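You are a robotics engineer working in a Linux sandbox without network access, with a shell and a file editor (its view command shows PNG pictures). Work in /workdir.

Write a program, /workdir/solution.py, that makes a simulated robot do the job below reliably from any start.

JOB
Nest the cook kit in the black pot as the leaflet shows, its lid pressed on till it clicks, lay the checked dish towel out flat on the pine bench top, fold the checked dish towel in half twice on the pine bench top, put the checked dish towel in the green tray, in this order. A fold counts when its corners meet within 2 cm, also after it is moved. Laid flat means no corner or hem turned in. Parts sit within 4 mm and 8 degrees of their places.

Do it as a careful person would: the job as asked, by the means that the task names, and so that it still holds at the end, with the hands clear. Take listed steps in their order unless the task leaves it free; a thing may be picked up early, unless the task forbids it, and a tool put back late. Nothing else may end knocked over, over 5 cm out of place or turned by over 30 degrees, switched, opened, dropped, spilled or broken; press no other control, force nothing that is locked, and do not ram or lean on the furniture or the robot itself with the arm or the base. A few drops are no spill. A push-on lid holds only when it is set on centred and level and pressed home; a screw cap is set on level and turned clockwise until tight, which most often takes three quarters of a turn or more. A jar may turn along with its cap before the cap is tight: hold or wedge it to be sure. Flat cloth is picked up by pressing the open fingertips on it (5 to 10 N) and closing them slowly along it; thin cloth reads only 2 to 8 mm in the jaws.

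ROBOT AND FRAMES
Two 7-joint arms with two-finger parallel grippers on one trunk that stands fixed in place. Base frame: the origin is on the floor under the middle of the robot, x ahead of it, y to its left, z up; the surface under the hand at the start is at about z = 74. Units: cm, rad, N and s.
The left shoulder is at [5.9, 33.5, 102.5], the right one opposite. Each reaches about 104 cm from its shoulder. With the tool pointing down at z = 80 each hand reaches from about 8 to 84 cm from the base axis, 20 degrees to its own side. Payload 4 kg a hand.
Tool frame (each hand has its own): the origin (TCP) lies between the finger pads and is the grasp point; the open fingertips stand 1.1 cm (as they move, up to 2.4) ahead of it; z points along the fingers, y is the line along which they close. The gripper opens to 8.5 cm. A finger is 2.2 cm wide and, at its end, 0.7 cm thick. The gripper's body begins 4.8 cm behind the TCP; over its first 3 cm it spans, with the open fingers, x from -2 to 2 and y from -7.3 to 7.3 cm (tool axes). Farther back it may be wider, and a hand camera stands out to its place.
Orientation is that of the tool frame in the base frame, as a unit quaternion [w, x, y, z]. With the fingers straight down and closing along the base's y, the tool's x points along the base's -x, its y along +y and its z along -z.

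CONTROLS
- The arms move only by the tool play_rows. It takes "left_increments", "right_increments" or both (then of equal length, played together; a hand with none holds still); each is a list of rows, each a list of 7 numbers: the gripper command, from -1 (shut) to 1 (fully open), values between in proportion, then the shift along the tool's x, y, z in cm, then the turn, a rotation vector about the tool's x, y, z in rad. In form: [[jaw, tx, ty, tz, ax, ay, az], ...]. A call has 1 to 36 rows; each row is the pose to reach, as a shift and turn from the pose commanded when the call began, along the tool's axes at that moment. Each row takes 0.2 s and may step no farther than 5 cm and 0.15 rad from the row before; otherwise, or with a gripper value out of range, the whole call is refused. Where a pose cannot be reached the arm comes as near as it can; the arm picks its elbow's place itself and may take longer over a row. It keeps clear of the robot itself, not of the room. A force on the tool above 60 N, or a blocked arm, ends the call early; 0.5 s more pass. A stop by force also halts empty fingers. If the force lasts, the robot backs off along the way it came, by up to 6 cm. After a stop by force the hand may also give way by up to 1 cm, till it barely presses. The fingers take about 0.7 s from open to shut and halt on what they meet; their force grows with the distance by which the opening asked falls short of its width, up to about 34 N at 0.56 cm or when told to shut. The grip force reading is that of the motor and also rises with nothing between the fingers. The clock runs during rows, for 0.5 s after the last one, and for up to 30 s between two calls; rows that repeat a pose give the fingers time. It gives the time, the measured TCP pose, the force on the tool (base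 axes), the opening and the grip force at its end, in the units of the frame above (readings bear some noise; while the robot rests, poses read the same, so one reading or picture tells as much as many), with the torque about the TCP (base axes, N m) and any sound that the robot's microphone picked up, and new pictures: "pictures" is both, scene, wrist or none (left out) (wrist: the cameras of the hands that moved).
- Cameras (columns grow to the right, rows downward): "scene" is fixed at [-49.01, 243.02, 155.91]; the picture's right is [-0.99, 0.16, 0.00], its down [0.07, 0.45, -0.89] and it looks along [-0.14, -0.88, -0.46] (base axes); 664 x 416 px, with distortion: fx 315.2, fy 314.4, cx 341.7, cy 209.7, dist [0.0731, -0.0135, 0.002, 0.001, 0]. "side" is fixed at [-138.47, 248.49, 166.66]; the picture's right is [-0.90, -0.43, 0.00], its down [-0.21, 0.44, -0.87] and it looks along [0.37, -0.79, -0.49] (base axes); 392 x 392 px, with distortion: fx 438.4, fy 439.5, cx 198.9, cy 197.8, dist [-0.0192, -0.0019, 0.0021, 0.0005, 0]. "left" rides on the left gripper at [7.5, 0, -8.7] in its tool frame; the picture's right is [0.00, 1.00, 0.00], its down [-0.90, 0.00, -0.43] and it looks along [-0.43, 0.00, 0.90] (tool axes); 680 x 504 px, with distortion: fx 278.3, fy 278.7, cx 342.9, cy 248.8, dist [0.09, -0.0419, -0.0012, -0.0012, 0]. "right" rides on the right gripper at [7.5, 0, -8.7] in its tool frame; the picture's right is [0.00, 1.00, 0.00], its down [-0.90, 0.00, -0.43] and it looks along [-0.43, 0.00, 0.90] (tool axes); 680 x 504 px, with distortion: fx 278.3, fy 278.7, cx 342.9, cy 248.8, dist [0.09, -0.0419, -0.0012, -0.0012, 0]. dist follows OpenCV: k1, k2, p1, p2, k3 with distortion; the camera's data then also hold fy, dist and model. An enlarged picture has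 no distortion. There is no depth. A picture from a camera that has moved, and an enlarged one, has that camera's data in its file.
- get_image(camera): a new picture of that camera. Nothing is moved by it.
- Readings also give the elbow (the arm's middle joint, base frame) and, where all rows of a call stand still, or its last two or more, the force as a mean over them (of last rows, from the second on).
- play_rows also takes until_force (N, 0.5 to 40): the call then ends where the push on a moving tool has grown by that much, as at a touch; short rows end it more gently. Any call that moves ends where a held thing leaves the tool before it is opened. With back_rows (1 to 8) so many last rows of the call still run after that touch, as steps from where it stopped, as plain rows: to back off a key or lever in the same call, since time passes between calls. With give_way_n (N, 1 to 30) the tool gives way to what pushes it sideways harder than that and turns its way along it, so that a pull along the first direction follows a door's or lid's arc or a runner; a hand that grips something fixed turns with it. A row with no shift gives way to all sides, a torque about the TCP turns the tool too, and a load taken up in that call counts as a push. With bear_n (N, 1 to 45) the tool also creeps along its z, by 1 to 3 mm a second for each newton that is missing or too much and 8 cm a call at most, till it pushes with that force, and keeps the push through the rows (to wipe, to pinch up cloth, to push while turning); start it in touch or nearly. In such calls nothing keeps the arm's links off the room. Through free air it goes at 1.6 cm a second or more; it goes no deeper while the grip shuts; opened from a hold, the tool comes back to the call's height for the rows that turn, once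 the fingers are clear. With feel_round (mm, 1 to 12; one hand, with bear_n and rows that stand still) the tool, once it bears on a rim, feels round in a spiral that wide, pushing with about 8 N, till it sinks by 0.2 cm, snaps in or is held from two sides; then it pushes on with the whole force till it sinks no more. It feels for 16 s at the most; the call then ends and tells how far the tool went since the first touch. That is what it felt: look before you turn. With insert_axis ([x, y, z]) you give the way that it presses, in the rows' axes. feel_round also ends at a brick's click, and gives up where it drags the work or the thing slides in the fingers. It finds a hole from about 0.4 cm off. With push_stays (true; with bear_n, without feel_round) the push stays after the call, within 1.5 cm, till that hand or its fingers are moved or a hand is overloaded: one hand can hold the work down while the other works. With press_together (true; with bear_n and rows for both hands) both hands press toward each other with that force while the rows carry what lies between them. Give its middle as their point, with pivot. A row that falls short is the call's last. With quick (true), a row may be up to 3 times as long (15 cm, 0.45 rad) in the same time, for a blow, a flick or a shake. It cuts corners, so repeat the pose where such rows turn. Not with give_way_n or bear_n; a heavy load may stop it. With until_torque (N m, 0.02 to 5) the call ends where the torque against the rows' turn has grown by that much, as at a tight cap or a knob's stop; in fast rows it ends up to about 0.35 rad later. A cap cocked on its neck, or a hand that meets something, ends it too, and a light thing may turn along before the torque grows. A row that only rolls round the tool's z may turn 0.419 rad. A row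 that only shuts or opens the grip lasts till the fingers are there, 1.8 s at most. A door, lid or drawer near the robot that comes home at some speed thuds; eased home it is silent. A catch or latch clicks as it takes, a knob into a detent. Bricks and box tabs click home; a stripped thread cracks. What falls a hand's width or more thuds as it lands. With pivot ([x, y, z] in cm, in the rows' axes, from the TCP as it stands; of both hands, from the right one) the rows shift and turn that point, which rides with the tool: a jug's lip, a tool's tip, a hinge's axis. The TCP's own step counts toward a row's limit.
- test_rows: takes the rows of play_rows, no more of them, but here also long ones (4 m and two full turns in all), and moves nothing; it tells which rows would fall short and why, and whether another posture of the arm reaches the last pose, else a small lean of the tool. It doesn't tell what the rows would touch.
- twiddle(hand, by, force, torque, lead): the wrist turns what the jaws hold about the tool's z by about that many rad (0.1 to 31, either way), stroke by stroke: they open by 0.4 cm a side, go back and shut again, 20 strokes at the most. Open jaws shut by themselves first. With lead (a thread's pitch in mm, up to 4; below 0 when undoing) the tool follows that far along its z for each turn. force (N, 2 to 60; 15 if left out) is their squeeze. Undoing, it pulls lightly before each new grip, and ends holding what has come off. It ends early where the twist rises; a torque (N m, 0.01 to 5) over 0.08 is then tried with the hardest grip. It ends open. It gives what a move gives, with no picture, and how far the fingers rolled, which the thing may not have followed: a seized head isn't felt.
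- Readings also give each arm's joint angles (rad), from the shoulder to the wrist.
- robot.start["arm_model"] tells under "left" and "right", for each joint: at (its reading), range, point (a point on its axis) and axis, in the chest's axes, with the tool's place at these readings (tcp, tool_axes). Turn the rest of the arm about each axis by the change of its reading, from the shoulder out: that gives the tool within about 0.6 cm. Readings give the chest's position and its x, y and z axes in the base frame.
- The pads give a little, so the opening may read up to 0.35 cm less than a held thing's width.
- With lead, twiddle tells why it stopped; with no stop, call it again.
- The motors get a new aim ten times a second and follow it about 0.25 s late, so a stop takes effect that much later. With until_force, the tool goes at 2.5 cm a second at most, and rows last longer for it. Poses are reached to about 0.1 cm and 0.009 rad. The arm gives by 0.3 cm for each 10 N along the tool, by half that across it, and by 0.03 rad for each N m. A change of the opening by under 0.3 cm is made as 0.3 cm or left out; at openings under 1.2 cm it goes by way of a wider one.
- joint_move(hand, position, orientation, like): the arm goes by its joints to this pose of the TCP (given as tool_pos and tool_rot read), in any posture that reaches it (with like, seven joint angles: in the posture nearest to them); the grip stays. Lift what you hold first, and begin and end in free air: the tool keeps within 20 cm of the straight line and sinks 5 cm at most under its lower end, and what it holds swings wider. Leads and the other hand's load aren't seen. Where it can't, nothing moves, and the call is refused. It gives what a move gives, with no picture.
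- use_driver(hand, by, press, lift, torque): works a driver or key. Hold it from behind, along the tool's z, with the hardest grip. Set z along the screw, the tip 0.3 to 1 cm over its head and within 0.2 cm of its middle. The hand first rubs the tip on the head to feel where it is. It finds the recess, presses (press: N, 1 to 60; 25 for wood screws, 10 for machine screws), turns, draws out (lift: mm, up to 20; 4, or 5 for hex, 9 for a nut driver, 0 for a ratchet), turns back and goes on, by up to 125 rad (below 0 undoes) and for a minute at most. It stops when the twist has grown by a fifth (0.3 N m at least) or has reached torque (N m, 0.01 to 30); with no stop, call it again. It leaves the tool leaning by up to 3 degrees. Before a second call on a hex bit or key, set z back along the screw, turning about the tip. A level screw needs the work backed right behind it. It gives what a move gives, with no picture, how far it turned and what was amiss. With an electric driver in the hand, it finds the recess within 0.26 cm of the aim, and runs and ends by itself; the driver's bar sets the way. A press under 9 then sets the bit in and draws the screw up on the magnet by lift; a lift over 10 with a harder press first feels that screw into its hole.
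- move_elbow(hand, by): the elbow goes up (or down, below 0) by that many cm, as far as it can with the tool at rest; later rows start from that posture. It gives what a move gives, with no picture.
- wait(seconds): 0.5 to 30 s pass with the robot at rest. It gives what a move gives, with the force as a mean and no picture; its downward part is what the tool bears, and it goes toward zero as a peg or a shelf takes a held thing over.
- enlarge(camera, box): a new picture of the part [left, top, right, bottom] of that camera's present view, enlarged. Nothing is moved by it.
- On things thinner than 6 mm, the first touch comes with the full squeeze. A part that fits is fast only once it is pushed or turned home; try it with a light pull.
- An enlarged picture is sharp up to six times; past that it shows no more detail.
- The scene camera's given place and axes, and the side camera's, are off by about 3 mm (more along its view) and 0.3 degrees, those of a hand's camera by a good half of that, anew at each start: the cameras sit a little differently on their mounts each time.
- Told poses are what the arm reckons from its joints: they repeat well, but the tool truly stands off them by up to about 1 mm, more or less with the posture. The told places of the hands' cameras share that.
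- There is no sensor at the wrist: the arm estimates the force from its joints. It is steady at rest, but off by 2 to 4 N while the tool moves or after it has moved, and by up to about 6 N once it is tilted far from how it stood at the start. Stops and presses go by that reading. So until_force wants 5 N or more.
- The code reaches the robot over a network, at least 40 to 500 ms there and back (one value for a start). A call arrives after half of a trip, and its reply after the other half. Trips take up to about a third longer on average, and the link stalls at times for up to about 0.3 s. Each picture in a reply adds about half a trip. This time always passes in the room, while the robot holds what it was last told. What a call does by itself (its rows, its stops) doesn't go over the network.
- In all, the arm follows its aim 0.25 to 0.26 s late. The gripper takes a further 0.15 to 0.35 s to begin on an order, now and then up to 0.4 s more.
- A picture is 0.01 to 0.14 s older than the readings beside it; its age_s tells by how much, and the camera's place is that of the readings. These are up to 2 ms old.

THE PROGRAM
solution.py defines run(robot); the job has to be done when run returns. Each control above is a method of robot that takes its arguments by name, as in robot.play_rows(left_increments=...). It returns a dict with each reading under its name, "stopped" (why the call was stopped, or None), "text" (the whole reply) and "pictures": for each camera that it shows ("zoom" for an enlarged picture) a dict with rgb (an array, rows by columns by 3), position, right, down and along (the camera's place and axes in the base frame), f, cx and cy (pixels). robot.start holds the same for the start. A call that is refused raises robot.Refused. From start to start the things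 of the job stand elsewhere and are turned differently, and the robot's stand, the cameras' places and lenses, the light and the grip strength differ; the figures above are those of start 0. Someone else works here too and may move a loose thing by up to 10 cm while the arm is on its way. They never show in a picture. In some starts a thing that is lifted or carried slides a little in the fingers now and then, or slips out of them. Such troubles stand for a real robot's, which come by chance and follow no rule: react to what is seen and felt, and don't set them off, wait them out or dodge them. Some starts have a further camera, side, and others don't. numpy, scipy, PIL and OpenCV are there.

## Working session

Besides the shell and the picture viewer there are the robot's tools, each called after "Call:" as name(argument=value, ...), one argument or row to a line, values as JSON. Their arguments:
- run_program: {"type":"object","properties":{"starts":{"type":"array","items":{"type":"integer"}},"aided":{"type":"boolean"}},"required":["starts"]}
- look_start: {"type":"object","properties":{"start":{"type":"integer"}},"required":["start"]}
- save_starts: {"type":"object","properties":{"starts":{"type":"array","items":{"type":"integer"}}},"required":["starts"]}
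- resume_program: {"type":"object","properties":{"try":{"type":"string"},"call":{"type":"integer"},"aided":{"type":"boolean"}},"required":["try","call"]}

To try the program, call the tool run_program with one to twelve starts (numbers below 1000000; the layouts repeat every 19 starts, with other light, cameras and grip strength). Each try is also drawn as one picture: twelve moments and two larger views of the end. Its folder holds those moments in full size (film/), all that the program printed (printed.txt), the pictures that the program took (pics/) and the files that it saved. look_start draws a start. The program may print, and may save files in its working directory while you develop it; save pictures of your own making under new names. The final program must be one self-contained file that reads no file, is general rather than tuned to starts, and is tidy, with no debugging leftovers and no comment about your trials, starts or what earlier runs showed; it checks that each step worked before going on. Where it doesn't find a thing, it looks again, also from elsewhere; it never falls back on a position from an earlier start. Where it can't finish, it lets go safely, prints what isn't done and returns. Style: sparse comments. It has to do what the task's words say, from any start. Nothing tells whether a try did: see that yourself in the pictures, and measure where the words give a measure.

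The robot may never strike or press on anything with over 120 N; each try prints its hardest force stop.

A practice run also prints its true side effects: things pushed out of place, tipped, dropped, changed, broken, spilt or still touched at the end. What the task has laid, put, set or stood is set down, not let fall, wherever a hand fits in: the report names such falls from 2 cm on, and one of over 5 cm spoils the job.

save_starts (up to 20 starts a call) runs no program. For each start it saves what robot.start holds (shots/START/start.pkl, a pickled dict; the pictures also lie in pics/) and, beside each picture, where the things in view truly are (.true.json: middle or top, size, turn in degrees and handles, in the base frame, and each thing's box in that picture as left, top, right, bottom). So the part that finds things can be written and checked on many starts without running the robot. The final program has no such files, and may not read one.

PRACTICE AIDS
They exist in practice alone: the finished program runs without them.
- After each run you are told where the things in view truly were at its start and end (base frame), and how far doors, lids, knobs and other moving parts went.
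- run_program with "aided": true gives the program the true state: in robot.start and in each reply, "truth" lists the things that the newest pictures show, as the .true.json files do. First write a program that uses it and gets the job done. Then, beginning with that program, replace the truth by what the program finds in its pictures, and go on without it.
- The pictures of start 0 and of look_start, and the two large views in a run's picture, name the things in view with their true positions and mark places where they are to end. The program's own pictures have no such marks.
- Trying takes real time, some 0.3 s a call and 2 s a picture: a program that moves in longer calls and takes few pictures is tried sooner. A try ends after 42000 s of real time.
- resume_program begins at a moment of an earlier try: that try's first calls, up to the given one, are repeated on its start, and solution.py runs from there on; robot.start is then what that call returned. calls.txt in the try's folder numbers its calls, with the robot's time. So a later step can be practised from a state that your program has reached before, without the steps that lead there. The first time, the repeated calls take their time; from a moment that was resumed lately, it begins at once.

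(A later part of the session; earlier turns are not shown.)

```bash
cd /workdir; cat src/d_cloth.py src/e_hands.py
```

```text
# ---------------------------------------------------------------- seeing the towel

PITCH = 3.96
CHECKS = np.array([9, 11])
SIZE = CHECKS * PITCH
WHITE, PALE, DARK = 0.3, 0.75, 1.04

# A corner: its tip, the directions of its short and its long hem, and how unlike a flat corner it looks.
Corner = namedtuple('Corner', 'tip hems flaw')


def weave(along, over):
    """The towel's blueness at a place measured from a crossing, along and across the dark stripe."""
    pale, dark = (ramp(abs(wrap(distance, 0.0, PITCH)), 0.8, 0.35) for distance in (along, over))
    return WHITE + np.maximum(pale * (PALE - WHITE), dark * (DARK - WHITE))


def widened(grid, mask, radius):
    return ndimage.distance_transform_edt(~mask) * grid.cell <= radius


class Cloth:
    """What a picture shows of the towel, taken as lying on the bench."""

    def __init__(self, view, pine, low, high, gap=OPEN, z=BENCH + 0.3):
        self.grid = grid = Grid(low, high, 0.2)
        points = grid.points(z)
        colours, seen = view.sample(points)
        self.seen = seen & view.past_fingers(points, gap)
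        tint = tints(colours, pine)
        self.blue = np.clip(tint[..., BLUE] - tint[..., RED], 0, DARK) * ramp(tint[..., BLUE], -0.1, 0.05) * self.seen
        self.stripes = ndimage.binary_opening((self.blue > 0.55) & (tint[..., BLUE] > 0.3), iterations=1)
        labels, count = ndimage.label(~widened(grid, ~widened(grid, self.stripes, 2.4), 2.4))
        sizes = np.bincount(labels[self.stripes], minlength=count + 2)[1:]
        self.mask = ndimage.binary_fill_holes(labels == sizes.argmax() + 1)
        self.area = self.mask.sum() * grid.cell ** 2
        self.points = grid.xy[self.mask]

    def best_matches(self, scores, floor, spacing):
        """Places, layer numbers and values of the local best of a stack of score maps."""
        best, which = scores.max(0), scores.argmax(0)
        peaks = (best == ndimage.maximum_filter(best, int(spacing / self.grid.cell))) & (best > floor)
        return zip(self.grid.xy[peaks], which[peaks], best[peaks])

    def crossings(self):
        """Places where two stripes cross flat, and the dark stripe's direction at each."""
        offsets, weight = self.grid.disc(1.7)
        mean = correlate(self.blue, weight)
        spread = np.sqrt(np.maximum(correlate(self.blue ** 2, weight) - mean ** 2, 0.02))
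        angles, scores = np.arange(30) * np.pi / 30, []
        for angle in angles:
            pattern = weave(offsets @ heading(angle), offsets @ across(heading(angle)))
            pattern -= (pattern * weight).sum()
            scores.append(correlate(self.blue, pattern * weight / np.sqrt((pattern ** 2 * weight).sum())) / spread)
        found = list(self.best_matches(np.array(scores) * self.mask, 0.78, 4.6))
        return np.reshape([xy for xy, _, _ in found], (-1, 2)), [heading(angles[k]) for _, k, _ in found]

    def lattice(self):
        """The largest unbroken patch of crossings, as an array of places by column and row (nan: none)."""
        places, ways = self.crossings()
        free, best = set(range(len(places))), {(0, 0): vec(np.nan, np.nan)}
        while free:
            first = free.pop()
            patch, queue = {(0, 0): places[first]}, [((0, 0), ways[first])]
            for cell, way in queue:
                for step in ((1, 0), (-1, 0), (0, 1), (0, -1)):
                    onward = step[0] * way + step[1] * across(way)
                    offsets = places - patch[cell]
                    misses = np.hypot((offsets @ onward - PITCH + 0.3) / 1.1, offsets @ across(onward) / 1.2)
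                    k, there = misses.argmin(), (cell[0] + step[0], cell[1] + step[1])
                    if misses[k] < 1 and k in free and there not in patch and abs(ways[k] @ way) > 0.85:
                        free.remove(k)
                        patch[there] = places[k]
                        queue.append((there, ways[k] * np.sign(ways[k] @ way)))
            best = max(best, patch, key=len)
        cells = np.array(list(best)) - np.min(list(best), axis=0)
        lattice = np.full((*(cells.max(0) + 1), 2), np.nan)
        lattice[tuple(cells.T)] = list(best.values())
        return lattice

    def corners(self):
        """The corners that lie fairly flat with bare bench beside them, best first."""
        offsets, _ = self.grid.disc(5.6)
        shapes, flaws = [], []
        for angle in np.arange(48) * np.pi / 24:
            ways = heading(angle), across(heading(angle))
            a, b = offsets @ ways[0], offsets @ ways[1]
            inside = ramp(np.minimum(a, b) + PITCH / 2, -0.2, 0.2)
            weight = np.maximum(abs(a + 0.1), abs(b + 0.1)) < 2.9
            beside = (abs(np.minimum(a, b) + 3.4) < 0.6) & (np.maximum(a, b) < 3.5)
            weight = weight / weight.sum()
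            energy = correlate(self.blue ** 2, weight)
            clutter = correlate(self.stripes | ~self.seen, beside / beside.sum())
            for hems, pattern in ((ways, weave(a, b) * inside), (ways[::-1], weave(b, a) * inside)):
                error = energy - 2 * correlate(self.blue, weight * pattern) + (weight * pattern ** 2).sum()
                flaws.append(np.sqrt(np.maximum(error, 0)) + clutter)
                shapes.append(hems)
        found = [Corner(xy - PITCH / 2 * (shapes[k][0] + shapes[k][1]), shapes[k], -float(score))
                 for xy, k, score in self.best_matches(-np.array(flaws) - ~self.mask, -0.25, 8.0)]
        return sorted(found, key=lambda corner: corner.flaw)

    def short_stubs(self, lattice):
        """How many stripes end short of where the hem should be."""
        count = 0
        for rows in (lattice, lattice[::-1], lattice.swapaxes(0, 1), lattice.swapaxes(0, 1)[::-1]):
            outer = np.where(np.isnan(rows[0]), 2 * rows[1] - rows[2], rows[0])
            inner = np.where(np.isnan(rows[1]), (outer + rows[2]) / 2, rows[1])
            for end, before in zip(outer[1:-1], inner[1:-1]):
                way = unit(end - before)
                spots = end + 1.4 * way + np.outer([-0.4, 0.0, 0.4], across(way))
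                count += not (np.isfinite(spots).all() and self.grid.read(self.blue, spots).max() > 0.5)
        return count

    def jut(self, rows):
        """How far any layer's stripes reach past the hem that belongs to the first of these rows of crossings."""
        steps, reaches = np.arange(0.8, 6.0, 0.05), []
        for end, before in zip(rows[0], rows[1]):
            if np.isfinite(end + before).all():
                way = unit(end - before)
                spots = end + steps[:, None, None] * way + np.outer(np.linspace(-1.5, 1.5, 13), across(way))
                blue = self.grid.read(self.blue, spots).max(1)
                reaches.append(steps[blue > (WHITE + blue[0]) / 2].max(initial=0.0))
        return float(np.median(reaches or [0.0])) + 0.12 - PITCH / 2

    def fan(self, corner):
        """How far any layer sticks out past this corner of the top one, against each of its hems."""
        steps, reaches = np.arange(-1.5, 4.0, 0.05), []
        for inward, along in (corner.hems, corner.hems[::-1]):
            spots = corner.tip - steps[:, None, None] * inward + np.outer(np.linspace(-2, 2.5, 24), along)
            covered = (self.grid.read(self.blue, spots) > 0.6 * WHITE).sum(1) >= 3
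            reaches.append(steps[np.argmin(covered) if not covered.all() else -1])
        return vec(*reaches)

    def shift_from(self, earlier, place):
        """How far the cloth round this place has moved since an earlier picture, or None if it is unlike."""
        offsets = np.moveaxis(np.mgrid[-30:31, -30:31], 0, -1) * 0.2
        shared = self.grid.read(self.seen, place + offsets) > 0.99
        now = self.grid.read(blur(self.blue, 1.5), place + offsets)[shared]
        before = blur(earlier.blue, 1.0)
        best = np.zeros(2)
        for step in (0.25, 0.04):
            shifts = best + np.moveaxis(np.mgrid[-5:6, -5:6], 0, -1).reshape(-1, 2) * step
            scores = [np.nan_to_num(np.corrcoef(now, earlier.grid.read(before, place + offsets[shared] - shift))[0, 1])
                      for shift in shifts]
            best = shifts[np.argmax(scores)]
        log('  shift', best, max(scores))
        return best if max(scores) > 0.6 else None

    def outline(self):
        """The smallest rectangle round the cloth: its middle, the way of its shorter sides, and its sides."""
        middle, sides, degrees = cv2.minAreaRect(self.points.astype(np.float32))
        angle = np.radians(degrees) + np.pi / 2 * (sides[1] < sides[0])
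        return vec(*middle), heading(wrap(angle, 0.0, np.pi)), np.sort(sides)


def sheet_fit(lattice, cell):
    """The place of a lattice cell and the steps along columns and rows there, from the crossings round it."""
    cells = np.argwhere(np.isfinite(lattice[..., 0]))
    weight = np.exp(-np.linalg.norm(cells - cell, axis=1) / 0.8)[:, None]
    terms = np.column_stack([np.ones(len(cells)), cells - cell])
    return np.linalg.lstsq(terms * weight, lattice[tuple(cells.T)] * weight, rcond=None)[0]


def facing(lattice):
    """The lattice of a folded towel with its columns from left to right and its rows from near to far."""
    if min(lattice.shape[:2]) < 2:
        return lattice
    _, right, onward = sheet_fit(lattice, np.array(lattice.shape[:2]) / 2)
    return lattice[::-1 if right[1] > 0 else 1, ::-1 if onward[0] < 0 else 1]


def sheet_corners(lattice, found):
    """The corners of a whole lattice: as found where they lie flat, else where they belong."""
    corners = []
    for signs in ((1, 1), (1, -1), (-1, 1), (-1, -1)):
        place, *steps = sheet_fit(lattice, np.where(np.array(signs) > 0, 0, CHECKS - 1))
        hems = tuple(sign * unit(step) for sign, step in zip(signs, steps))
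        missing = np.isnan(lattice[::signs[0], ::signs[1], 0][:2, :2])
        spare = Corner(place - PITCH / 2 * (hems[0] + hems[1]), hems, 0.25 + 0.06 * missing.sum())
        near = [corner for corner in found if norm(corner.tip - spare.tip) < 2 and not missing[0, 0]]
        corners.append(near[0] if near else spare)
    return corners


def upper_corner(lattice, found):
    """The farthest corner of the layer that lies on top, or None if too little of that shows."""
    if np.isfinite(lattice[..., 0]).sum() < 8 or min(lattice.shape[:2]) < 2:
        return None
    place, *steps = sheet_fit(lattice, np.unravel_index(np.nanargmax(lattice[..., 0]), lattice.shape[:2]))
    hems = tuple(-np.sign(step[0]) * unit(step) for step in steps)
    spare = Corner(place - PITCH / 2 * (hems[0] + hems[1]), hems, 0.25)
    return next((corner for corner in found if norm(corner.tip - spare.tip) < 5), spare)


# ---------------------------------------------------------------- handling cloth

# Two pinches on a level line: its middle, its direction from the right hand to the left, and its length.
Line = namedtuple('Line', 'middle angle span')


class Upset(Exception):
    """The cloth has moved, was missed or has slipped."""


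def tip_pose(hand, tip, yaw, gap, lean=(0.0, 0.0)):
    """The pose that has the fingertips at this place, leaning further if it must to reach."""
    pose = Pose(tip, yaw, gap, lean)
    for _ in range(2):
        pose = within_reach(hand, pose.but(p=tip - pose.matrix[:, 2] * tip_ahead(gap), lean=lean))
    return pose.but(p=tip - pose.matrix[:, 2] * tip_ahead(gap))


def finger_pose(lower_tip, yaw, gap, lean):
    """The leaning pose that has the tip of the lower finger at this place."""
    pose = Pose(lower_tip, yaw, gap, lean)
    _, closing, ahead = pose.matrix.T
    return pose.but(p=lower_tip + closing * np.sign(closing[2]) * gap / 2 - ahead * tip_ahead(gap))


def pinch_pose(hand, place, yaw, gap, obstacles, slack=0.7, lean=0.0):
    """The nearest pose to this one that keeps both fingertips level on the bench; None if there is none."""
    choices = [(more, turn) for more in np.arange(-12, 13) * 0.05 for turn in np.linspace(-slack, slack, 15)]
    for more, turn in sorted(choices, key=lambda pair: abs(pair[0]) + abs(pair[1])):
        pose = Pose(at(place, BENCH + 0.2), yaw + turn, gap, (lean + more) * heading(yaw + turn))
        pose = pose.but(p=pose.p + vec(0, 0, 1.1 * abs(np.sin(lean + more))) - pose.matrix[:, 2] * tip_ahead(gap))
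        if reachable(hand, pose) and clearance(pose, obstacles) > 0.8:
            return pose
    return None


def least_twisted(hand, angle, stations):
    """This angle or its opposite, whichever winds the wrist less at the stations (place, turn by then)."""
    return min((angle, angle + np.pi), key=lambda yaw: max(twist(hand, xy, yaw + turn) for xy, turn in stations))


class Fingers:
    """Pinches, carries and lays cloth."""

    def __init__(self, arms):
        self.arms = arms

    def tip(self, hand):
        pose = self.arms.pose(hand)
        return pose.p + pose.matrix[:, 2] * tip_ahead(self.arms.width(hand))

    def holding(self, hand):
        return self.arms.gap[hand] == 0 and self.arms.width(hand) > 0.08

    def stroke(self, hands, gap, press, rows):
        """Open or close steadily with the fingertips pressed on the bench."""
        paths = {}
        for hand in hands:
            here = self.arms.pose(hand)
            paths[hand] = [here.but(p=here.p - here.matrix[:, 2] * (tip_ahead(now) - tip_ahead(here.gap)), gap=now)
                           for now in [*np.linspace(here.gap, gap, rows + 1)[1:], gap]]
        self.arms.play(paths, bear_n=press)
        self.arms.gap.update(dict.fromkeys(hands, gap))

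    def press(self, poses, force):
        """Set the fingertips down on the cloth."""
        arms = self.arms
        arms.both({hand: within_reach(hand, pose.shifted(z=3)) for hand, pose in poses.items()})
        arms.both({hand: pose.shifted(z=0.2) for hand, pose in poses.items()}, step=0.5, until_force=force + 4)
        arms.play({hand: [arms.pose(hand).but(gap=pose.gap)] * 7 for hand, pose in poses.items()}, bear_n=force)

    def pinch(self, poses, press, thickest=0.62):
        """Press the open fingertips on the cloth and close them along it; returns the hands that hold."""
        arms, hands = self.arms, list(poses)
        self.press(poses, press)
        self.stroke(hands, 0.0, press, 10)
        arms.both({hand: arms.pose(hand).shifted(z=0.4) for hand in hands})
        for _ in range(4):
            log('  pinched', *['%s %.2f/%.0f' % (hand[0], arms.width(hand), arms.squeeze(hand)) for hand in hands])
            weak = [hand for hand in hands if self.holding(hand) and (arms.squeeze(hand) < 15 or arms.width(hand) > thickest)]
            if not weak:
                break
            arms.jaws(weak, [max(arms.width(hand) for hand in weak) + 0.4, 0.0, 0.0])
        return [hand for hand in hands if self.holding(hand)]

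    def spread(self, hands, gap, wipes=None):
        """Let go on the bench, smoothing out what was pinched up, and lift the hands."""
        arms = self.arms
        arms.jaws(hands, [0.0] * 4, bear_n=3)
        self.stroke(hands, gap, 3, 6)
        if wipes:
            arms.both({hand: arms.pose(hand).shifted(*wipes[hand]) for hand in hands}, step=0.5, bear_n=3)
        self.withdraw(hands)

    def withdraw(self, hands, rise=9.0):
        self.arms.both({hand: within_reach(hand, self.arms.pose(hand).shifted(z=rise)) for hand in hands}, step=2.5)

    def line(self):
        left, right = self.tip('left'), self.tip('right')
        return Line((left + right) / 2, wrap(angle_of(left - right), np.pi / 2), norm((left - right)[:2]))

    def check(self, hands, stopped):
        if not all(self.holding(hand) for hand in hands) or stopped and 'force on the tool changed' not in stopped:
            raise Upset(stopped)

    def lead(self, hand, *tips, turn=0.0, step=4.0):
        """Move one pinch through these places."""
        yaw = self.arms.pose(hand).yaw + turn
        self.check([hand], self.arms.move(hand, *[tip_pose(hand, tip, yaw, self.arms.gap[hand]) for tip in tips], step=step))

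    def carry(self, *lines, step=3.0, **options):
        """Move both pinches through these lines; the hands turn with the line."""
        here = self.line()
        start = {hand: self.arms.pose(hand) for hand in HANDS}
        turns = {hand: start[hand].yaw - here.angle for hand in HANDS}
        slope = self.tip('left')[2] - here.middle[2]
        paths = {hand: [] for hand in HANDS}
        for goal in lines:
            swing = abs(goal.angle - here.angle)
            length = norm(goal.middle - here.middle) + (swing * here.span + abs(goal.span - here.span)) / 2
            count = int(np.ceil(max((length + abs(slope)) / step, swing / 0.09, 1)))
            for t in np.arange(1, count + 1) / count:
                middle, angle, span = (a + (b - a) * t for a, b in zip(here, goal))
                for hand in HANDS:
                    tip = middle + SIDE[hand] * at(heading(angle) * span / 2, slope * (1 - t))
                    lean = self.splay(hand, angle, span, tip[2])
                    paths[hand].append(tip_pose(hand, tip, angle + turns[hand], self.arms.gap[hand], lean))
            here, slope = goal, 0.0
        stopped = self.arms.play(paths, **options)
        self.check(HANDS, stopped)
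        return stopped

    @staticmethod
    def splay(hand, angle, span, z=BENCH):
        """The lean that keeps two arms apart when their pinches are close, or raised one behind the other."""
        close = heading(angle) * 0.2 * ramp(span, 24, 19)
        behind = vec(0, 0.25) * np.cos(angle) ** 2 * ramp(z - BENCH, 5, 16)
        return -SIDE[hand] * (close + behind)

    def stretch(self, limit):
        """Draw the hands apart until the cloth between them is taut; returns their distance."""
        if self.carry(self.line()._replace(span=limit), step=0.5, until_force=7):
            self.carry(self.line()._replace(span=self.line().span - 0.9))
        return self.line().span
```

```bash
cd /workdir; cat src/f_bench.py; cat dev/dbg.py dev/t.py
```

```text
# ---------------------------------------------------------------- the bench and the tray

TRAY_SIDE, TRAY_RIM, TRAY_FLOOR = 29.0, BENCH + 3.0, BENCH + 0.4
LANE = 54.0

Tray = namedtuple('Tray', 'centre turn')


def find_tray(view, pine):
    """The middle and turn of what the picture shows of the green tray, and whether that is all of it."""
    grid = Grid((5, -105), (95, 10), 0.2)
    colours, seen = view.sample(grid.points(TRAY_RIM))
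    tint = tints(colours, pine)
    green = seen & (tint[..., BLUE] < -0.08) & (tint[..., RED] < -0.22)
    labels, _ = ndimage.label(ndimage.binary_opening(green, iterations=2))
    cells = grid.xy[labels == np.bincount(labels[labels > 0], minlength=2)[1:].argmax() + 1]
    if len(cells) * grid.cell ** 2 < 100:
        return None, False
    centre, sides, degrees = cv2.minAreaRect(cells.astype(np.float32))
    log('  tray', centre, sides, wrap(degrees, 0, 90), 'true', TRUTH.get('camp tray', {}).get('top'), TRUTH.get('camp tray', {}).get('yaw'))
    tray = Tray(vec(*centre), wrap(np.radians(degrees), 0.0, np.pi / 2))
    return tray, max(abs(side - TRAY_SIDE) for side in sides) < 1.6


def brightening(view, pine, grid, axis):
    """The change of lightness across each line of the grid, as a median along the line."""
    colours, seen = view.sample(grid.points(BENCH))
    light = np.where(seen, tints(colours, pine)[..., LIGHT], np.nan)
    change = np.roll(light, -3, axis) - np.roll(light, 3, axis)
    profile = np.median(np.nan_to_num(change), axis=1 - axis)
    profile[:3] = profile[-3:] = 0
    return ndimage.uniform_filter1d(profile, 3)


class Bench:
    """Knows the free part of the bench top, and slides the tray out of it and back."""

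    def __init__(self, arms, pot):
        self.arms, self.pot = arms, pot
        self.pine = {}
        self.tray = self.home = None

    def place(self, out, right):
        """A place given from the bench's near edge and from the kit board's right edge."""
        return vec(self.edge + out, self.board - right)

    def look(self, hand, target, height, yaw=np.pi):
        self.arms.travel(hand, aimed_pose(hand, target, height, yaw), 92)
        view = self.arms.look(hand)
        self.pine.setdefault(hand, pine_colour(view))
        return view

    def survey(self):
        """Find the bench's near edge and the board's right edge."""
        for target in (vec(40, -16), vec(34, -6), vec(46, -24)):
            view = self.look('right', self.pot * vec(0, 1) + target, 126)
            grid = Grid((12, self.pot[1] - 40), (42, self.pot[1] - 4), 0.25)
            rise = brightening(view, self.pine['right'], grid, 0)
            self.edge = grid.xy[np.flatnonzero(rise > 0.2).max(initial=3) - 3, 0, 0]
            grid = Grid((self.edge + 6, self.pot[1] - 26), (self.edge + 30, self.pot[1] + 10), 0.25)
            fall = -brightening(view, self.pine['right'], grid, 1)
            self.board = grid.xy[0, np.argmax(fall > 0.6 * fall.max()) + 3, 1]
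            log('bench', self.edge, self.board, rise.max(), fall.max(), 'pot says', self.pot - vec(30.3, 6.8))
            if rise.max() > 0.2 and fall.max() > 0.13:
                return
        raise Failed('the free part of the bench is not found')

    def locate_tray(self, guess):
        for offset in ((0, 0), (0, 0), (0, 0), (0, -12), (0, 0), (6, 12), (0, 0)):
            aim = guess + offset
            tray, whole = find_tray(self.look('right', aim, 126), self.pine['right'])
            if whole and norm(tray.centre - aim) < 7:
                return tray
            guess = tray.centre if tray else guess
        raise Failed('the tray is not found')

    @staticmethod
    def rim_grip(tray, gap):
        """The right hand's pose astride the middle of the tray's left rim."""
        rim = tray.centre + across(heading(tray.turn)) * (TRAY_SIDE / 2 - 0.2)
        return Pose(at(rim, TRAY_RIM - 1.6 + tip_ahead(0.0)), tray.turn + np.pi, gap)

    def slide_tray(self, goal):
        """Take the tray by its rim and slide it to the goal."""
        arms = self.arms
        for _ in range(6):
            self.tray = tray = self.locate_tray(self.tray.centre)
            if norm(tray.centre - goal.centre) < 1.5 and abs(tray.turn - goal.turn) < 0.08:
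                return
            grip = self.rim_grip(tray, 3.0)
            arms.travel('right', within_reach('right', grip.shifted(z=3)), 88)
            if not arms.move('right', within_reach('right', grip), step=0.5, until_force=7):
                arms.jaws(['right'], [0.0] * 2)
                log('  rim', arms.width('right'), arms.squeeze('right'))
                if 0.12 < arms.width('right') < 1.0:
                    self.home = self.home or tray
                    stages = [Tray(tray.centre + (goal.centre - tray.centre) * vec(min(2 * t, 1), t),
                                   tray.turn + (goal.turn - tray.turn) * t) for t in (0.5, 1.0)]
                    arms.move('right', *[within_reach('right', self.rim_grip(stage, 0.0)) for stage in stages], step=1.5)
                    self.tray = goal
                arms.jaws(['right'], [1.6] * 2)
            arms.move('right', within_reach('right', arms.pose('right').shifted(z=8)))
        raise Failed('the tray does not slide')

    def bring_tray(self, right):
        """Set the tray square at the bench's edge, its left rim this far from the board."""
        self.tray = self.tray or Tray(self.place(20, 55), 0.0)
        self.slide_tray(Tray(self.place(TRAY_SIDE / 2 + 8.5, right + TRAY_SIDE / 2), 0.0))

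    def return_tray(self):
        if self.home:
            self.slide_tray(self.home)

# ================================================================ development hooks
import pickle, traceback, os, time as _time
KEEP, TRUTH, TAG = [], {}, ['']

class Spy:
    def __init__(s, robot):
        s._r = robot; s.Refused = robot.Refused; s.start = robot.start; s.now = dict(robot.start); s._note(robot.start); s.n = 0
    def _note(s, r):
        for t in r.get('truth') or []: TRUTH[t['name']] = t
        if 'left_tool_pos' in r: s.now = {k: v for k, v in r.items() if k not in ('pictures', 'truth', 'arm_model')}
        if r.get('pictures'):
            pics = {k: dict(p, rgb=cv2.imencode('.png', np.ascontiguousarray(p['rgb']))[1]) for k, p in r['pictures'].items() if k not in ('scene', 'side')}
            KEEP.append({'pictures': pics, 'truth': r.get('truth'), 'last': s.now, 'tag': TAG[0]})
        for x in (r.get('text') or '').split('\n'):
            if 'out of reach' in x or 'heard' in x or ('stopped' in x and 'force on the tool changed' not in x): log('   !!', x[:170])
        return r
    def __getattr__(s, name):
        f = getattr(s._r, name)
        def call(**kw):
            s.n += name != 'test_rows'
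            return s._note(f(**kw)) if name != 'test_rows' else f(**kw)
        return call

SPY, LOG = [None], []
def log(*a):
    s = SPY[0]
    def f(v):
        if isinstance(v, (np.ndarray, list, tuple)):
            try: return str(np.round(np.array(v, float), 2).tolist())
            except Exception: return str(v)
        return f'{v:.2f}' if isinstance(v, (float, np.floating)) else str(v)
    LOG.append((f"[{s.n} {s.now.get('time', 0):.0f}s p{len(KEEP) - 1}] " if s else '') + ' '.join(f(v) for v in a))

def spied(body):
    def run(robot):
        SPY[0] = Spy.__new__(Spy); SPY[0].n = 0; SPY[0].now = {}; SPY[0].__init__(robot)
        try:
            body(SPY[0])
        except Exception:
            log(traceback.format_exc()); print(traceback.format_exc().strip().split('\n')[-1][-200:])
        finally:
            pickle.dump(KEEP, open('keep.pkl', 'wb')); open('log.txt', 'w').write('\n'.join(LOG) + '\n')
    return run

TRUE_NAME = {'pot': 'black billy pot', 'windscreen ring': 'windscreen ring', 'brass dish': 'brass dish', 'can stove': 'purple can stove', 'flame cover': 'orange flame cover', 'fuel measure': 'white fuel measure', 'lid': 'billy lid'}
def T(part): return np.array(TRUTH.get(TRUE_NAME[part.name], {}).get('centre', [np.nan] * 3)[:2])
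def TZ(part): return TRUTH.get(TRUE_NAME[part.name], {}).get('centre', [np.nan] * 3)[2] - part.height / 2
def towel(tag=''):
    t = TRUTH['checked dish towel']; C = np.array(t['own_corners'])
    log(tag, 'towel', ' '.join('%.0f,%.0f,%.1f' % (c[0], c[1], c[2] - 74) for c in C), t['lies_open'], 'top %.1f' % (t['top_z'] - 74), 'sides', ' '.join('%.1f' % norm(C[i] - C[i - 1]) for i in range(4))); return C
def corners_now():
    SPY[0].get_image(camera='scene'); KEEP.pop()
    return np.array(TRUTH['checked dish towel']['own_corners'])
def folds(tag):
    C = corners_now() if tag in ('laid', 'hang') else np.array(TRUTH['checked dish towel']['own_corners'])
    if np.ptp(C[:, :2], axis=0).max() > 20:
        C = C[np.argsort(-C[:, 1])]; P = [c[np.argsort(-c[:, 2])] for c in (C[:2], C[2:])]
        log('RESULT', tag, 'bottom-top L', np.round(P[0][1] - P[0][0], 1), 'R', np.round(P[1][1] - P[1][0], 1))
    elif tag == 'hang':
        log('RESULT', tag, np.round(C - C.mean(0), 1))
    else:
        log('  by index', np.round(C - vec(*C.mean(0)[:2], 74), 1))
        C = C[np.argsort(-C[:, 2])]
        log('RESULT', tag, 'max %.1f' % max(norm((a - b)[:2]) for a in C for b in C), np.round(C[1:] - C[0], 1))
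def laid(*a):
    C = corners_now(); t = TRUTH['checked dish towel']
    log('RESULT lay', *a, t['lies_open'], 'top %.1f' % (t['top_z'] - 74), ' '.join('%.1f' % norm(C[i] - C[i - 1]) for i in range(4)))
def aimed(poses):
    if TAG[0] == 'fold1':
        C = np.array(TRUTH['checked dish towel']['own_corners'])[:, :2]
        M = [(C[i] + C[i - 1]) / 2 for i in range(4) if norm(C[i] - C[i - 1]) > 39]
        if len(M) == 2:
            tips = {h: (p.p + p.matrix[:, 2] * tip_ahead(p.gap))[:2] for h, p in poses.items()}
            n = across(unit(M[0] - M[1])); n *= np.sign(n @ across(tips['left'] - tips['right']))
            log('RESULT aim back', [(t - M[0]) @ n for t in tips.values()])
import random as _random
VARIANT = {}
def pick(name, options):
    v = _random.SystemRandom().choice(options); log('RESULT pick', name, v) if name != 'style' else 0; return v
FIX = {}
_pick = pick
def pick(name, options): return _pick(name, [FIX[name]] if name in FIX else options)
def setup(robot, E, B):
    a = Arms(robot); a.pause(0.5)
    b = Bench(a, vec(E + 30.3, B + 6.8)); b.edge, b.board = E, B
    b.tray = Tray(b.place(17, 68.5), 0.0)
    return a, b, Towel(a, b)
def closeups(arms):
    if FIX.get('close'):
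        for h in HANDS: arms.look(h, (200, 150, 480, 360))
def show(tag):
    C = corners_now(); log('RESULT', tag, np.round(C - vec(0, 0, 74), 1), 'top %.1f' % (TRUTH['checked dish towel']['top_z'] - 74), 'max %.1f' % max(norm(p - q) for p in C for q in C)); return C
SCENE = []
def side(tag, p, half=20):
    if not SCENE: SCENE.append(View(SPY[0].get_image(camera='scene')['pictures']['scene'])); KEEP.pop()
    u, v = SCENE[0].project(np.array([p], float))[0]; old, TAG[0] = TAG[0], tag
    SPY[0].enlarge(camera='scene', box=[int(u - half), int(v - half * 0.7), int(u + half), int(v + half * 0.7)]); TAG[0] = old
def one_fold(a, f, place, ridge, gap, press, depth, y, E, hand='right'):
    pose = pinch_pose(hand, place, ridge, gap, [], 0.0, 0.0)
    a.travel(hand, within_reach(hand, pose.shifted(z=8)), 90)
    f.pinch({hand: pose}, press, (0, 0)); show('pinched')
    tip = f.tip(hand); high = BENCH + depth + 3
    f.lead(hand, at(tip, high), step=2.0); a.pause(0.5); show('hang')
    f.lead(hand, vec(E + 20, y, high), turn=wrap(np.pi / 2 - a.pose(hand).yaw, 0, np.pi)); side('hang', (E + 20, y, 86), 26)
    f.lead(hand, vec(E - 3, y, high), step=2.5); a.pause(0.8); end = E + depth + 6
    f.lead(hand, vec(E - 3, y, high - 8), vec(end - 7, y, BENCH + 4), vec(end - 1, y, BENCH + 1.5), vec(end, y, BENCH + 0.8), step=1.5); show('laid')
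    a.jaws([hand], [2.0] * 2); a.move(hand, a.pose(hand).shifted(x=2.6), step=0.7); f.withdraw([hand])
def press_slide(a, f, hand, place, yaw, gap, shift, press=3):
    pose = pinch_pose(hand, place, yaw, gap, [], 0.0, 0.0)
    a.travel(hand, within_reach(hand, pose.shifted(z=4)), 88)
    a.move(hand, pose.shifted(z=0.5), step=0.5, until_force=10)
    a.play({hand: [a.pose(hand).but(gap=gap)] * 5}, bear_n=press)
    a.move(hand, a.pose(hand).shifted(*shift), step=0.6, bear_n=press)
    f.withdraw([hand])
def restore(a, f, spots=(10.5,)):
    for along in spots:
        C = corners_now()[:, :2]; L, R = (C[1] + C[2]) / 2, (C[0] + C[3]) / 2
        places = {'left': L + vec(along, -2.5), 'right': R + vec(along, 2.5)}
        poses = {h: pinch_pose(h, p, SIDE[h] * np.pi / 2, 8.4, [], 0.0, -0.15) for h, p in places.items()}
        a.both({h: within_reach(h, a.pose(h).but(p=p.p + vec(0, 6 * SIDE[h], 9))) for h, p in poses.items()})
        a.both(*[{h: within_reach(h, p.shifted(y=y * SIDE[h], z=r)) for h, p in poses.items()} for y, r in ((6, 9), (0, 9), (0, 2))])
        a.both({h: p.shifted(z=0.3) for h, p in poses.items()}, step=0.7, until_force=10)
        a.play({h: [a.pose(h).but(gap=8.4)] * 5 for h in HANDS}, bear_n=3)
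        goal = {'left': vec(29.3, -22 + 18.2), 'right': vec(29.3, -22 - 18.2)}
        a.both({h: a.pose(h).shifted(*(goal[h] - c)) for h, c in zip(HANDS, (L, R))}, step=1.0, bear_n=3)
        f.withdraw(HANDS)
        if np.ptp(corners_now()[:, 1]) > 35: break
def shape(tag):
    C = corners_now(); P = C[:, :2]; u = (P[1] - P[0] + P[2] - P[3]) / 2; w = (P[3] - P[0] + P[2] - P[1]) / 2
    log('RESULT', tag, 'shear %.2f' % (w @ unit(u)), 'diag', [norm(P[0] - P[2]), norm(P[1] - P[3])]); return P
def quad(tag):
    C = corners_now(); log('RESULT', tag, 'max %.1f' % max(norm(p - q) for p in C for q in C), np.round(C - C.mean(0), 1), 'at', np.round(C.mean(0) - vec(0, 0, 74), 1), 'top %.1f' % (TRUTH['checked dish towel']['top_z'] - 74))

def body(robot):
    a = Arms(robot)
    a.square_up('left', camera_pose('left', (56, 24), 126, np.pi)); a.square_up('right', camera_pose('right', (56, -36), 126, np.pi))
    pine = pine_colour(a.look('left'))
    k = Kit(a)
    try:
        k.run(); log('RESULT kit ok')
    except Failed as e:
        log('RESULT kit FAILED', e)
    b = Bench(a, k.pot); b.pine['left'] = pine; TAG[0] = 'bench'
    b.survey(); Towel(a, b).run()

run = spied(body)
```

```bash
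cd /workdir; sed -n 1,280p src/g_towel.py
```

```text
# ---------------------------------------------------------------- the towel

# A pinch: where, the way its ridge runs, the opening, the hand's places and turns later on
# (None: the camera points against the ridge's way), how far it may turn to fit, and its lean along the ridge.
Pinch = namedtuple('Pinch', 'place ridge gap stations slack lean', defaults=[(), 0.7, 0.0])


class Towel:
    INSET, SKEW, OVERHANG, BITE = 3.0, 0.2, 3.0, 2.2

    def __init__(self, arms, bench):
        self.arms, self.bench, self.fingers = arms, bench, Fingers(arms)
        self.place = bench.place
        self.left_limit = min(bench.board, 4.0)
        self.random = np.random.default_rng(0)
        self.calibrated = False
        self.layers = 1
        self.obstacles = [(bench.pot, LID.radius, BOARD + LID.seat + 1.0), (bench.pot, 1.5, BOARD + 10.0)]

    # ------------------------------------------------------------ looking

    def cloth(self, hand, view, around=None, reach=9):
        low, high = (self.place(-4, LANE + 10), self.place(56, -6)) if around is None else (around - reach, around + reach)
        return Cloth(view, self.bench.pine.setdefault(hand, pine_colour(view)), low, high, self.arms.width(hand),
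                     BENCH + 0.25 * self.layers)

    def park(self):
        self.arms.travel('left', within_reach('left', Pose(at(self.place(14, -18), 104), 2.4, OPEN)), 96)

    def look(self, target=None, height=130):
        """The towel from above, with both hands free."""
        self.park()
        target = self.place(25, 24) if target is None else target
        cloth = self.cloth('right', self.bench.look('right', target, height))
        towel(TAG[0])
        return cloth

    def calibrate(self, hand, place):
        """Find a camera's mounting error from two opposite views of the flat towel."""
        views = []
        for turn in (-np.pi / 2, np.pi / 2):
            self.arms.travel(hand, within_reach(hand, Pose(at(place, BENCH + 11), easy_yaw(hand, place) + turn, OPEN)), 85)
            views.append(self.cloth(hand, self.arms.look(hand), place))
        shift = views[1].shift_from(views[0], place)
        if shift is not None and norm(shift) < 1.2:
            self.arms.mount[hand] -= self.arms.matrix(hand).T @ at(shift / 2, 0)

    def calibrate_both(self):
        if not self.calibrated:
            self.calibrated = True
            for hand in HANDS[::-1]:
                self.calibrate(hand, self.place(18, 26 - 12 * SIDE[hand]))
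                self.fingers.withdraw([hand], 12)
                self.arms.travel(hand, within_reach(hand, Pose(at(self.place(18, 26 - 26 * SIDE[hand]), 100), np.pi, OPEN)), 96)
            log('mounts', self.arms.mount['left'], self.arms.mount['right'])

    def in_lane(self, places, margin=2.5):
        out, right = (np.asarray(places) - self.place(0, 0)).T * vec(1, -1).reshape(2, *[1] * (np.ndim(places) - 1))
        return (out > margin - 0.5) & (out < 50 - margin) & (right > margin) & (right < LANE - margin)

    # ------------------------------------------------------------ taking hold

    def pose_for(self, hand, pinch):
        yaw = pinch.ridge
        if pinch.stations is not None:
            yaw = least_twisted(hand, yaw, [(pinch.place, 0.0), *pinch.stations])
        lean = pinch.lean * np.cos(yaw - pinch.ridge)
        return pinch_pose(hand, pinch.place, yaw, pinch.gap, self.obstacles, pinch.slack, lean)

    def poses_for(self, pinches):
        poses = {hand: self.pose_for(hand, pinch) for hand, pinch in pinches.items()}
        if any(pose is None for pose in poses.values()):
            raise Upset('out of reach')
        return poses

    def approach(self, poses):
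        """Bring the open hands over their poses."""
        high = {hand: pose.shifted(z=16) for hand, pose in poses.items()}
        if len(poses) == 2:
            angle = angle_of(poses['left'].p - poses['right'].p)
            high = {hand: pose.but(lean=pose.lean + self.fingers.splay(hand, angle, 30, pose.p[2])) for hand, pose in high.items()}
        self.arms.both({hand: within_reach(hand, pose) for hand, pose in high.items()},
                       {hand: within_reach(hand, pose.shifted(z=8)) for hand, pose in poses.items()})

    def aim(self, cloth, pinches, flat=True):
        """Go over the pinches and correct them from there; raises Upset if the cloth has moved meanwhile."""
        poses = self.poses_for(pinches)
        self.approach(poses)
        for hand, pinch in pinches.items():
            near = self.cloth(hand, self.arms.look(hand), pinch.place)
            shift = near.shift_from(cloth, pinch.place) if flat else np.zeros(2)
            if shift is None or near.grid.read(widened(near.grid, near.mask, 1.5), pinch.place[None])[0] < 0.5:
                raise Upset('moved')
            poses[hand] = poses[hand].shifted(*shift)
        aimed(poses)
        return poses

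    def take(self, cloth, pinches, flat=True):
        """Pinch the cloth as it was seen."""
        poses = self.aim(cloth, pinches, flat)
        for attempt in range(3):
            for hand in self.fingers.pinch(poses, 9 + attempt):
                del poses[hand]
            if not poses:
                return
            gap = max(pose.gap for pose in poses.values())
            self.fingers.spread(list(poses), gap)
            poses = {hand: pose.but(gap=gap + 0.6) for hand, pose in poses.items()}
        raise Upset('missed')

    def corner_pinch(self, corner, stations=()):
        inward = unit(corner.hems[0] + corner.hems[1])
        return Pinch(corner.tip + self.INSET * inward, angle_of(inward), 4.0, stations)

    def tip_pinch(self, cloth, outward, stations=()):
        """A pinch at the cloth's farthest tip this way."""
        points = cloth.points[self.in_lane(cloth.points, 1.0)]
        if len(points) < 200:
            raise Upset('not in view')
        tip = points[np.argmax(points @ outward)]
        inward = unit(points[np.linalg.norm(points - tip, axis=1) < 7].mean(0) - tip)
        return Pinch(tip + 2.6 * inward, angle_of(inward), 5.0, stations)

    def put_down(self):
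        """Lay whatever is still held in the lane, and free both hands."""
        arms, fingers = self.arms, self.fingers
        holders = [hand for hand in HANDS if fingers.holding(hand)]
        if holders and max(fingers.tip(hand)[2] for hand in holders) < BENCH + 2:
            fingers.spread(holders, 4.0)
            holders = []
        for hand in HANDS:
            if hand not in holders[-1:]:
                arms.jaws([hand], [OPEN])
                arms.travel(hand, within_reach(hand, Pose(at(self.place(18, 26 - 44 * SIDE[hand]), 108), np.pi, OPEN)), 96)
        for hand in holders[-1:]:
            start, end = self.place(24, 26 + 10 * SIDE[hand]), self.place(18, 26 - 16 * SIDE[hand])
            yaw = arms.pose(hand).yaw
            tips = at(fingers.tip(hand), 116), at(start, 122), at(end, BENCH + 8), at(end, BENCH + 2)
            for tip in tips:
                arms.move(hand, tip_pose(hand, tip, yaw, 0.0))
            arms.jaws([hand], [5.0] * 2)
            fingers.withdraw([hand], 14)

    # ------------------------------------------------------------ laying it flat

    def hand_over(self, holder):
        """Trail the hanging towel across the bench, take its last tip with the other hand, and stretch it."""
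        arms, fingers, side = self.arms, self.fingers, SIDE[holder]
        other = HANDS[holder == 'left']
        arms.travel(other, within_reach(other, Pose(at(self.place(22, 24 + 40 * side), 112), np.pi, OPEN)), 96)
        start, end = self.place(15, 24 + 8 * side), self.place(15, 23 - 33 * side)
        turn = wrap(np.pi / 2 - arms.pose(holder).yaw, 0.0, np.pi)
        if twist(holder, end, arms.pose(holder).yaw + turn) > 2.5:
            turn = 0.0
        fingers.lead(holder, at(fingers.tip(holder) * 0.5 + at(start, 0) * 0.5, 108), at(start, 127), turn=turn)
        arms.pause(0.8)
        fingers.lead(holder, at((start + end) / 2, 103), at(end, 96), step=2.5)
        TAG[0] = 'tip'
        cloth = self.cloth(other, self.bench.look(other, self.place(16, 26), 108))
        towel('tip')
        self.take(cloth, {other: self.tip_pinch(cloth, vec(0, -side))}, flat=False)
        fingers.carry(Line(at(self.place(20, 25.5), 108), np.pi / 2, 27.0))
        return fingers.stretch(norm(SIZE) - 6.5)

    def shake_out(self, cloth):
        """From any heap: get two opposite corners, then two neighbouring ones, and lay the towel by those."""
        arms, fingers = self.arms, self.fingers
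        corners = [corner for corner in cloth.corners() if self.in_lane(corner.tip) and corner.flaw < 0.15]
        pinches = [self.corner_pinch(corner) for corner in corners]
        pinches += [self.tip_pinch(cloth, heading(angle)) for angle in np.pi / 2 + self.random.normal(0, 0.4) + np.arange(6)]
        pinches = [pinch for pinch in pinches if self.pose_for('left', pinch) is not None]
        if not pinches:
            raise Upset('out of reach')
        arms.travel('right', within_reach('right', Pose(at(self.place(22, 64), 112), np.pi, OPEN)), 96)
        self.take(cloth, {'left': pinches[0]}, flat=False)
        for holder in ('left', 'right', 'left'):
            span = self.hand_over(holder)
            log('span', span); towel('stretched')
            if span > 45:
                break
            fingers.carry(fingers.line()._replace(span=26.0))
            arms.jaws([holder], [5.0] * 2)
        else:
            raise Upset('tangled')
        fingers.carry(Line(at(self.place(40, 25.5), 107), np.pi / 2, span - 0.5))
        arms.pause(0.8)
        fingers.carry(*[Line(at(self.place(out, 25.5), z), np.pi / 2, span - 0.5) for out, z in ((22, 87), (7, 79))], step=2.5)
        arms.jaws(['left'], [5.0] * 2)
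        fingers.withdraw(['left'], 14)
        TAG[0] = 'tips'
        cloth = self.cloth('left', self.bench.look('left', self.place(26, 24), 112))
        towel('tips')
        held, stations = fingers.tip('right')[:2], [(self.place(0, 6), 0.7), (self.place(36, 6), 0.7)]
        corner = upper_corner(cloth.lattice(), cloth.corners())
        if corner is None or corner.tip[0] < held[0] + 10 or not self.in_lane(corner.tip):
            raise Upset('no free corner')
        log('  tips', corner.flaw)
        self.take(cloth, {'left': self.corner_pinch(corner, stations)})
        self.lay(np.argmax(np.array(corner.hems) @ (held - corner.tip)), 1)

    def lay(self, hem, way):
        """Hang the towel from the held hem and draw it onto the bench, away from the robot (way 1) or toward it."""
        fingers = self.fingers
        right, depth = 5.3 + SIZE[hem] / 2, SIZE[1 - hem]

        def line(out, rise, span):
            return Line(at(self.place(out, right), BENCH + rise), np.pi / 2, span)

        fingers.carry(line(24, depth - 6, min(fingers.line().span, SIZE[hem] - 9)))
        span = fingers.stretch(SIZE[hem] - 6.3)
        style = pick('style', ['plain', 'back'])
        log('  lay', hem, way, span, style)
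        if way > 0:
            end = depth + 1 - 4.0 * (hem == 0)
            fingers.carry(line(12, depth + 2, span), line(-4, depth + 2, span), line(-4, depth - 7, span))
        else:
            end = 6.0
            fingers.carry(line(36, depth + 2, span), line(48, depth + 1, span))
            self.arms.pause(1.0)
        if style == 'back':
            fingers.carry(line(end - 9 * way, 8, span), line(end + 0.5 * way, 3.5, span), line(end - 1.2 * way, 0.6, span + 0.3), step=2.0)
        else:
            fingers.carry(line(end - 11 * way, 8, span), line(end - 2 * way, 2, span), line(end, 0.6, span + 0.3), step=2.0)
        fingers.spread(HANDS, 4.3, {hand: ((2.5 + 0.8 * (style == 'back')) * way, 2.2 * SIDE[hand]) for hand in HANDS})
        laid(hem, way, style)

    def best_hem(self, corners):
        """The two neighbouring corners to lay the towel by: (hem, way, pinches), or None."""
        options = []
        for a, b in permutations(corners, 2):
            for hem in (0, 1):
                along, length = unit(b.tip - a.tip), norm(b.tip - a.tip)
                inward = a.hems[1 - hem] + b.hems[1 - hem]
                if min(a.hems[hem] @ along, -b.hems[hem] @ along) < 0.8 or norm(inward) < 1.4 \
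                        or not 0.72 < length / SIZE[hem] < 1.06:
                    continue
                way, turn = np.sign(across(along) @ -inward), wrap(np.pi / 2 - angle_of(-along))
                stations = [(self.place(out, 6), turn) for out in (0, 40)], [(self.place(out, 38), turn) for out in (0, 40)]
                pinches = {hand: self.corner_pinch(*pair) for hand, pair in zip(HANDS, zip((a, b), stations))}
                if abs(turn) < (2.0 if way > 0 else 1.0) and all(
                        self.in_lane(pinch.place, 2.0) and self.pose_for(hand, pinch) for hand, pinch in pinches.items()):
                    cost = a.flaw + b.flaw + 0.03 * abs(turn) + 0.25 * (way < 0) - 0.03 * hem + self.random.normal(0, 0.02)
                    options.append((cost, hem, way, pinches))
        return min(options, key=lambda option: option[0])[1:] if options else None

    def lies_flat(self, cloth, lattice, tries):
        if lattice.shape[:2] != tuple(CHECKS):
            return False
        flaws = [corner.flaw for corner in sheet_corners(lattice, cloth.corners())]
        faults = np.isnan(lattice[..., 0]).sum() + 2 * cloth.short_stubs(lattice)
        log('  faults', faults, cloth.short_stubs(lattice), flaws)
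        return faults <= 3 and max(flaws) < min(0.16 + 0.01 * tries, 0.23)

    def lay_out(self, cloth, lattice, tries):
        corners = cloth.corners()
        if lattice.shape[:2] == tuple(CHECKS):
            corners = sheet_corners(lattice, corners)
        choice = self.best_hem(corners) if tries % 5 < 4 and np.isfinite(lattice[..., 0]).sum() > 50 else None
        if choice:
            self.take(cloth, choice[2])
            self.lay(*choice[:2])
        else:
            self.shake_out(cloth)

    @staticmethod
    def diagonals(lattice):
        """The ends of the shorter diagonal of the flat towel, and by how much it is shorter."""
        ends = [sheet_fit(lattice, cell * (CHECKS - 1))[0] for cell in np.array([(0, 0), (1, 1), (0, 1), (1, 0)])]
        short, long = sorted((ends[:2], ends[2:]), key=lambda pair: norm(pair[0] - pair[1]))
        return short, norm(long[0] - long[1]) - norm(short[0] - short[1])

    def pull_square(self, lattice):
        """Stroke the skewed towel outward along its shorter diagonal."""
        arms = self.arms
        ends, lack = self.diagonals(lattice)
        ends = dict(zip(HANDS, sorted(ends, key=lambda end: -end[1])))
        way = unit(ends['left'] - ends['right'])
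        poses = self.poses_for({hand: Pinch(ends[hand] - 2.7 * SIDE[hand] * way, angle_of(way), 2.0, (), 1.2) for hand in HANDS})
```

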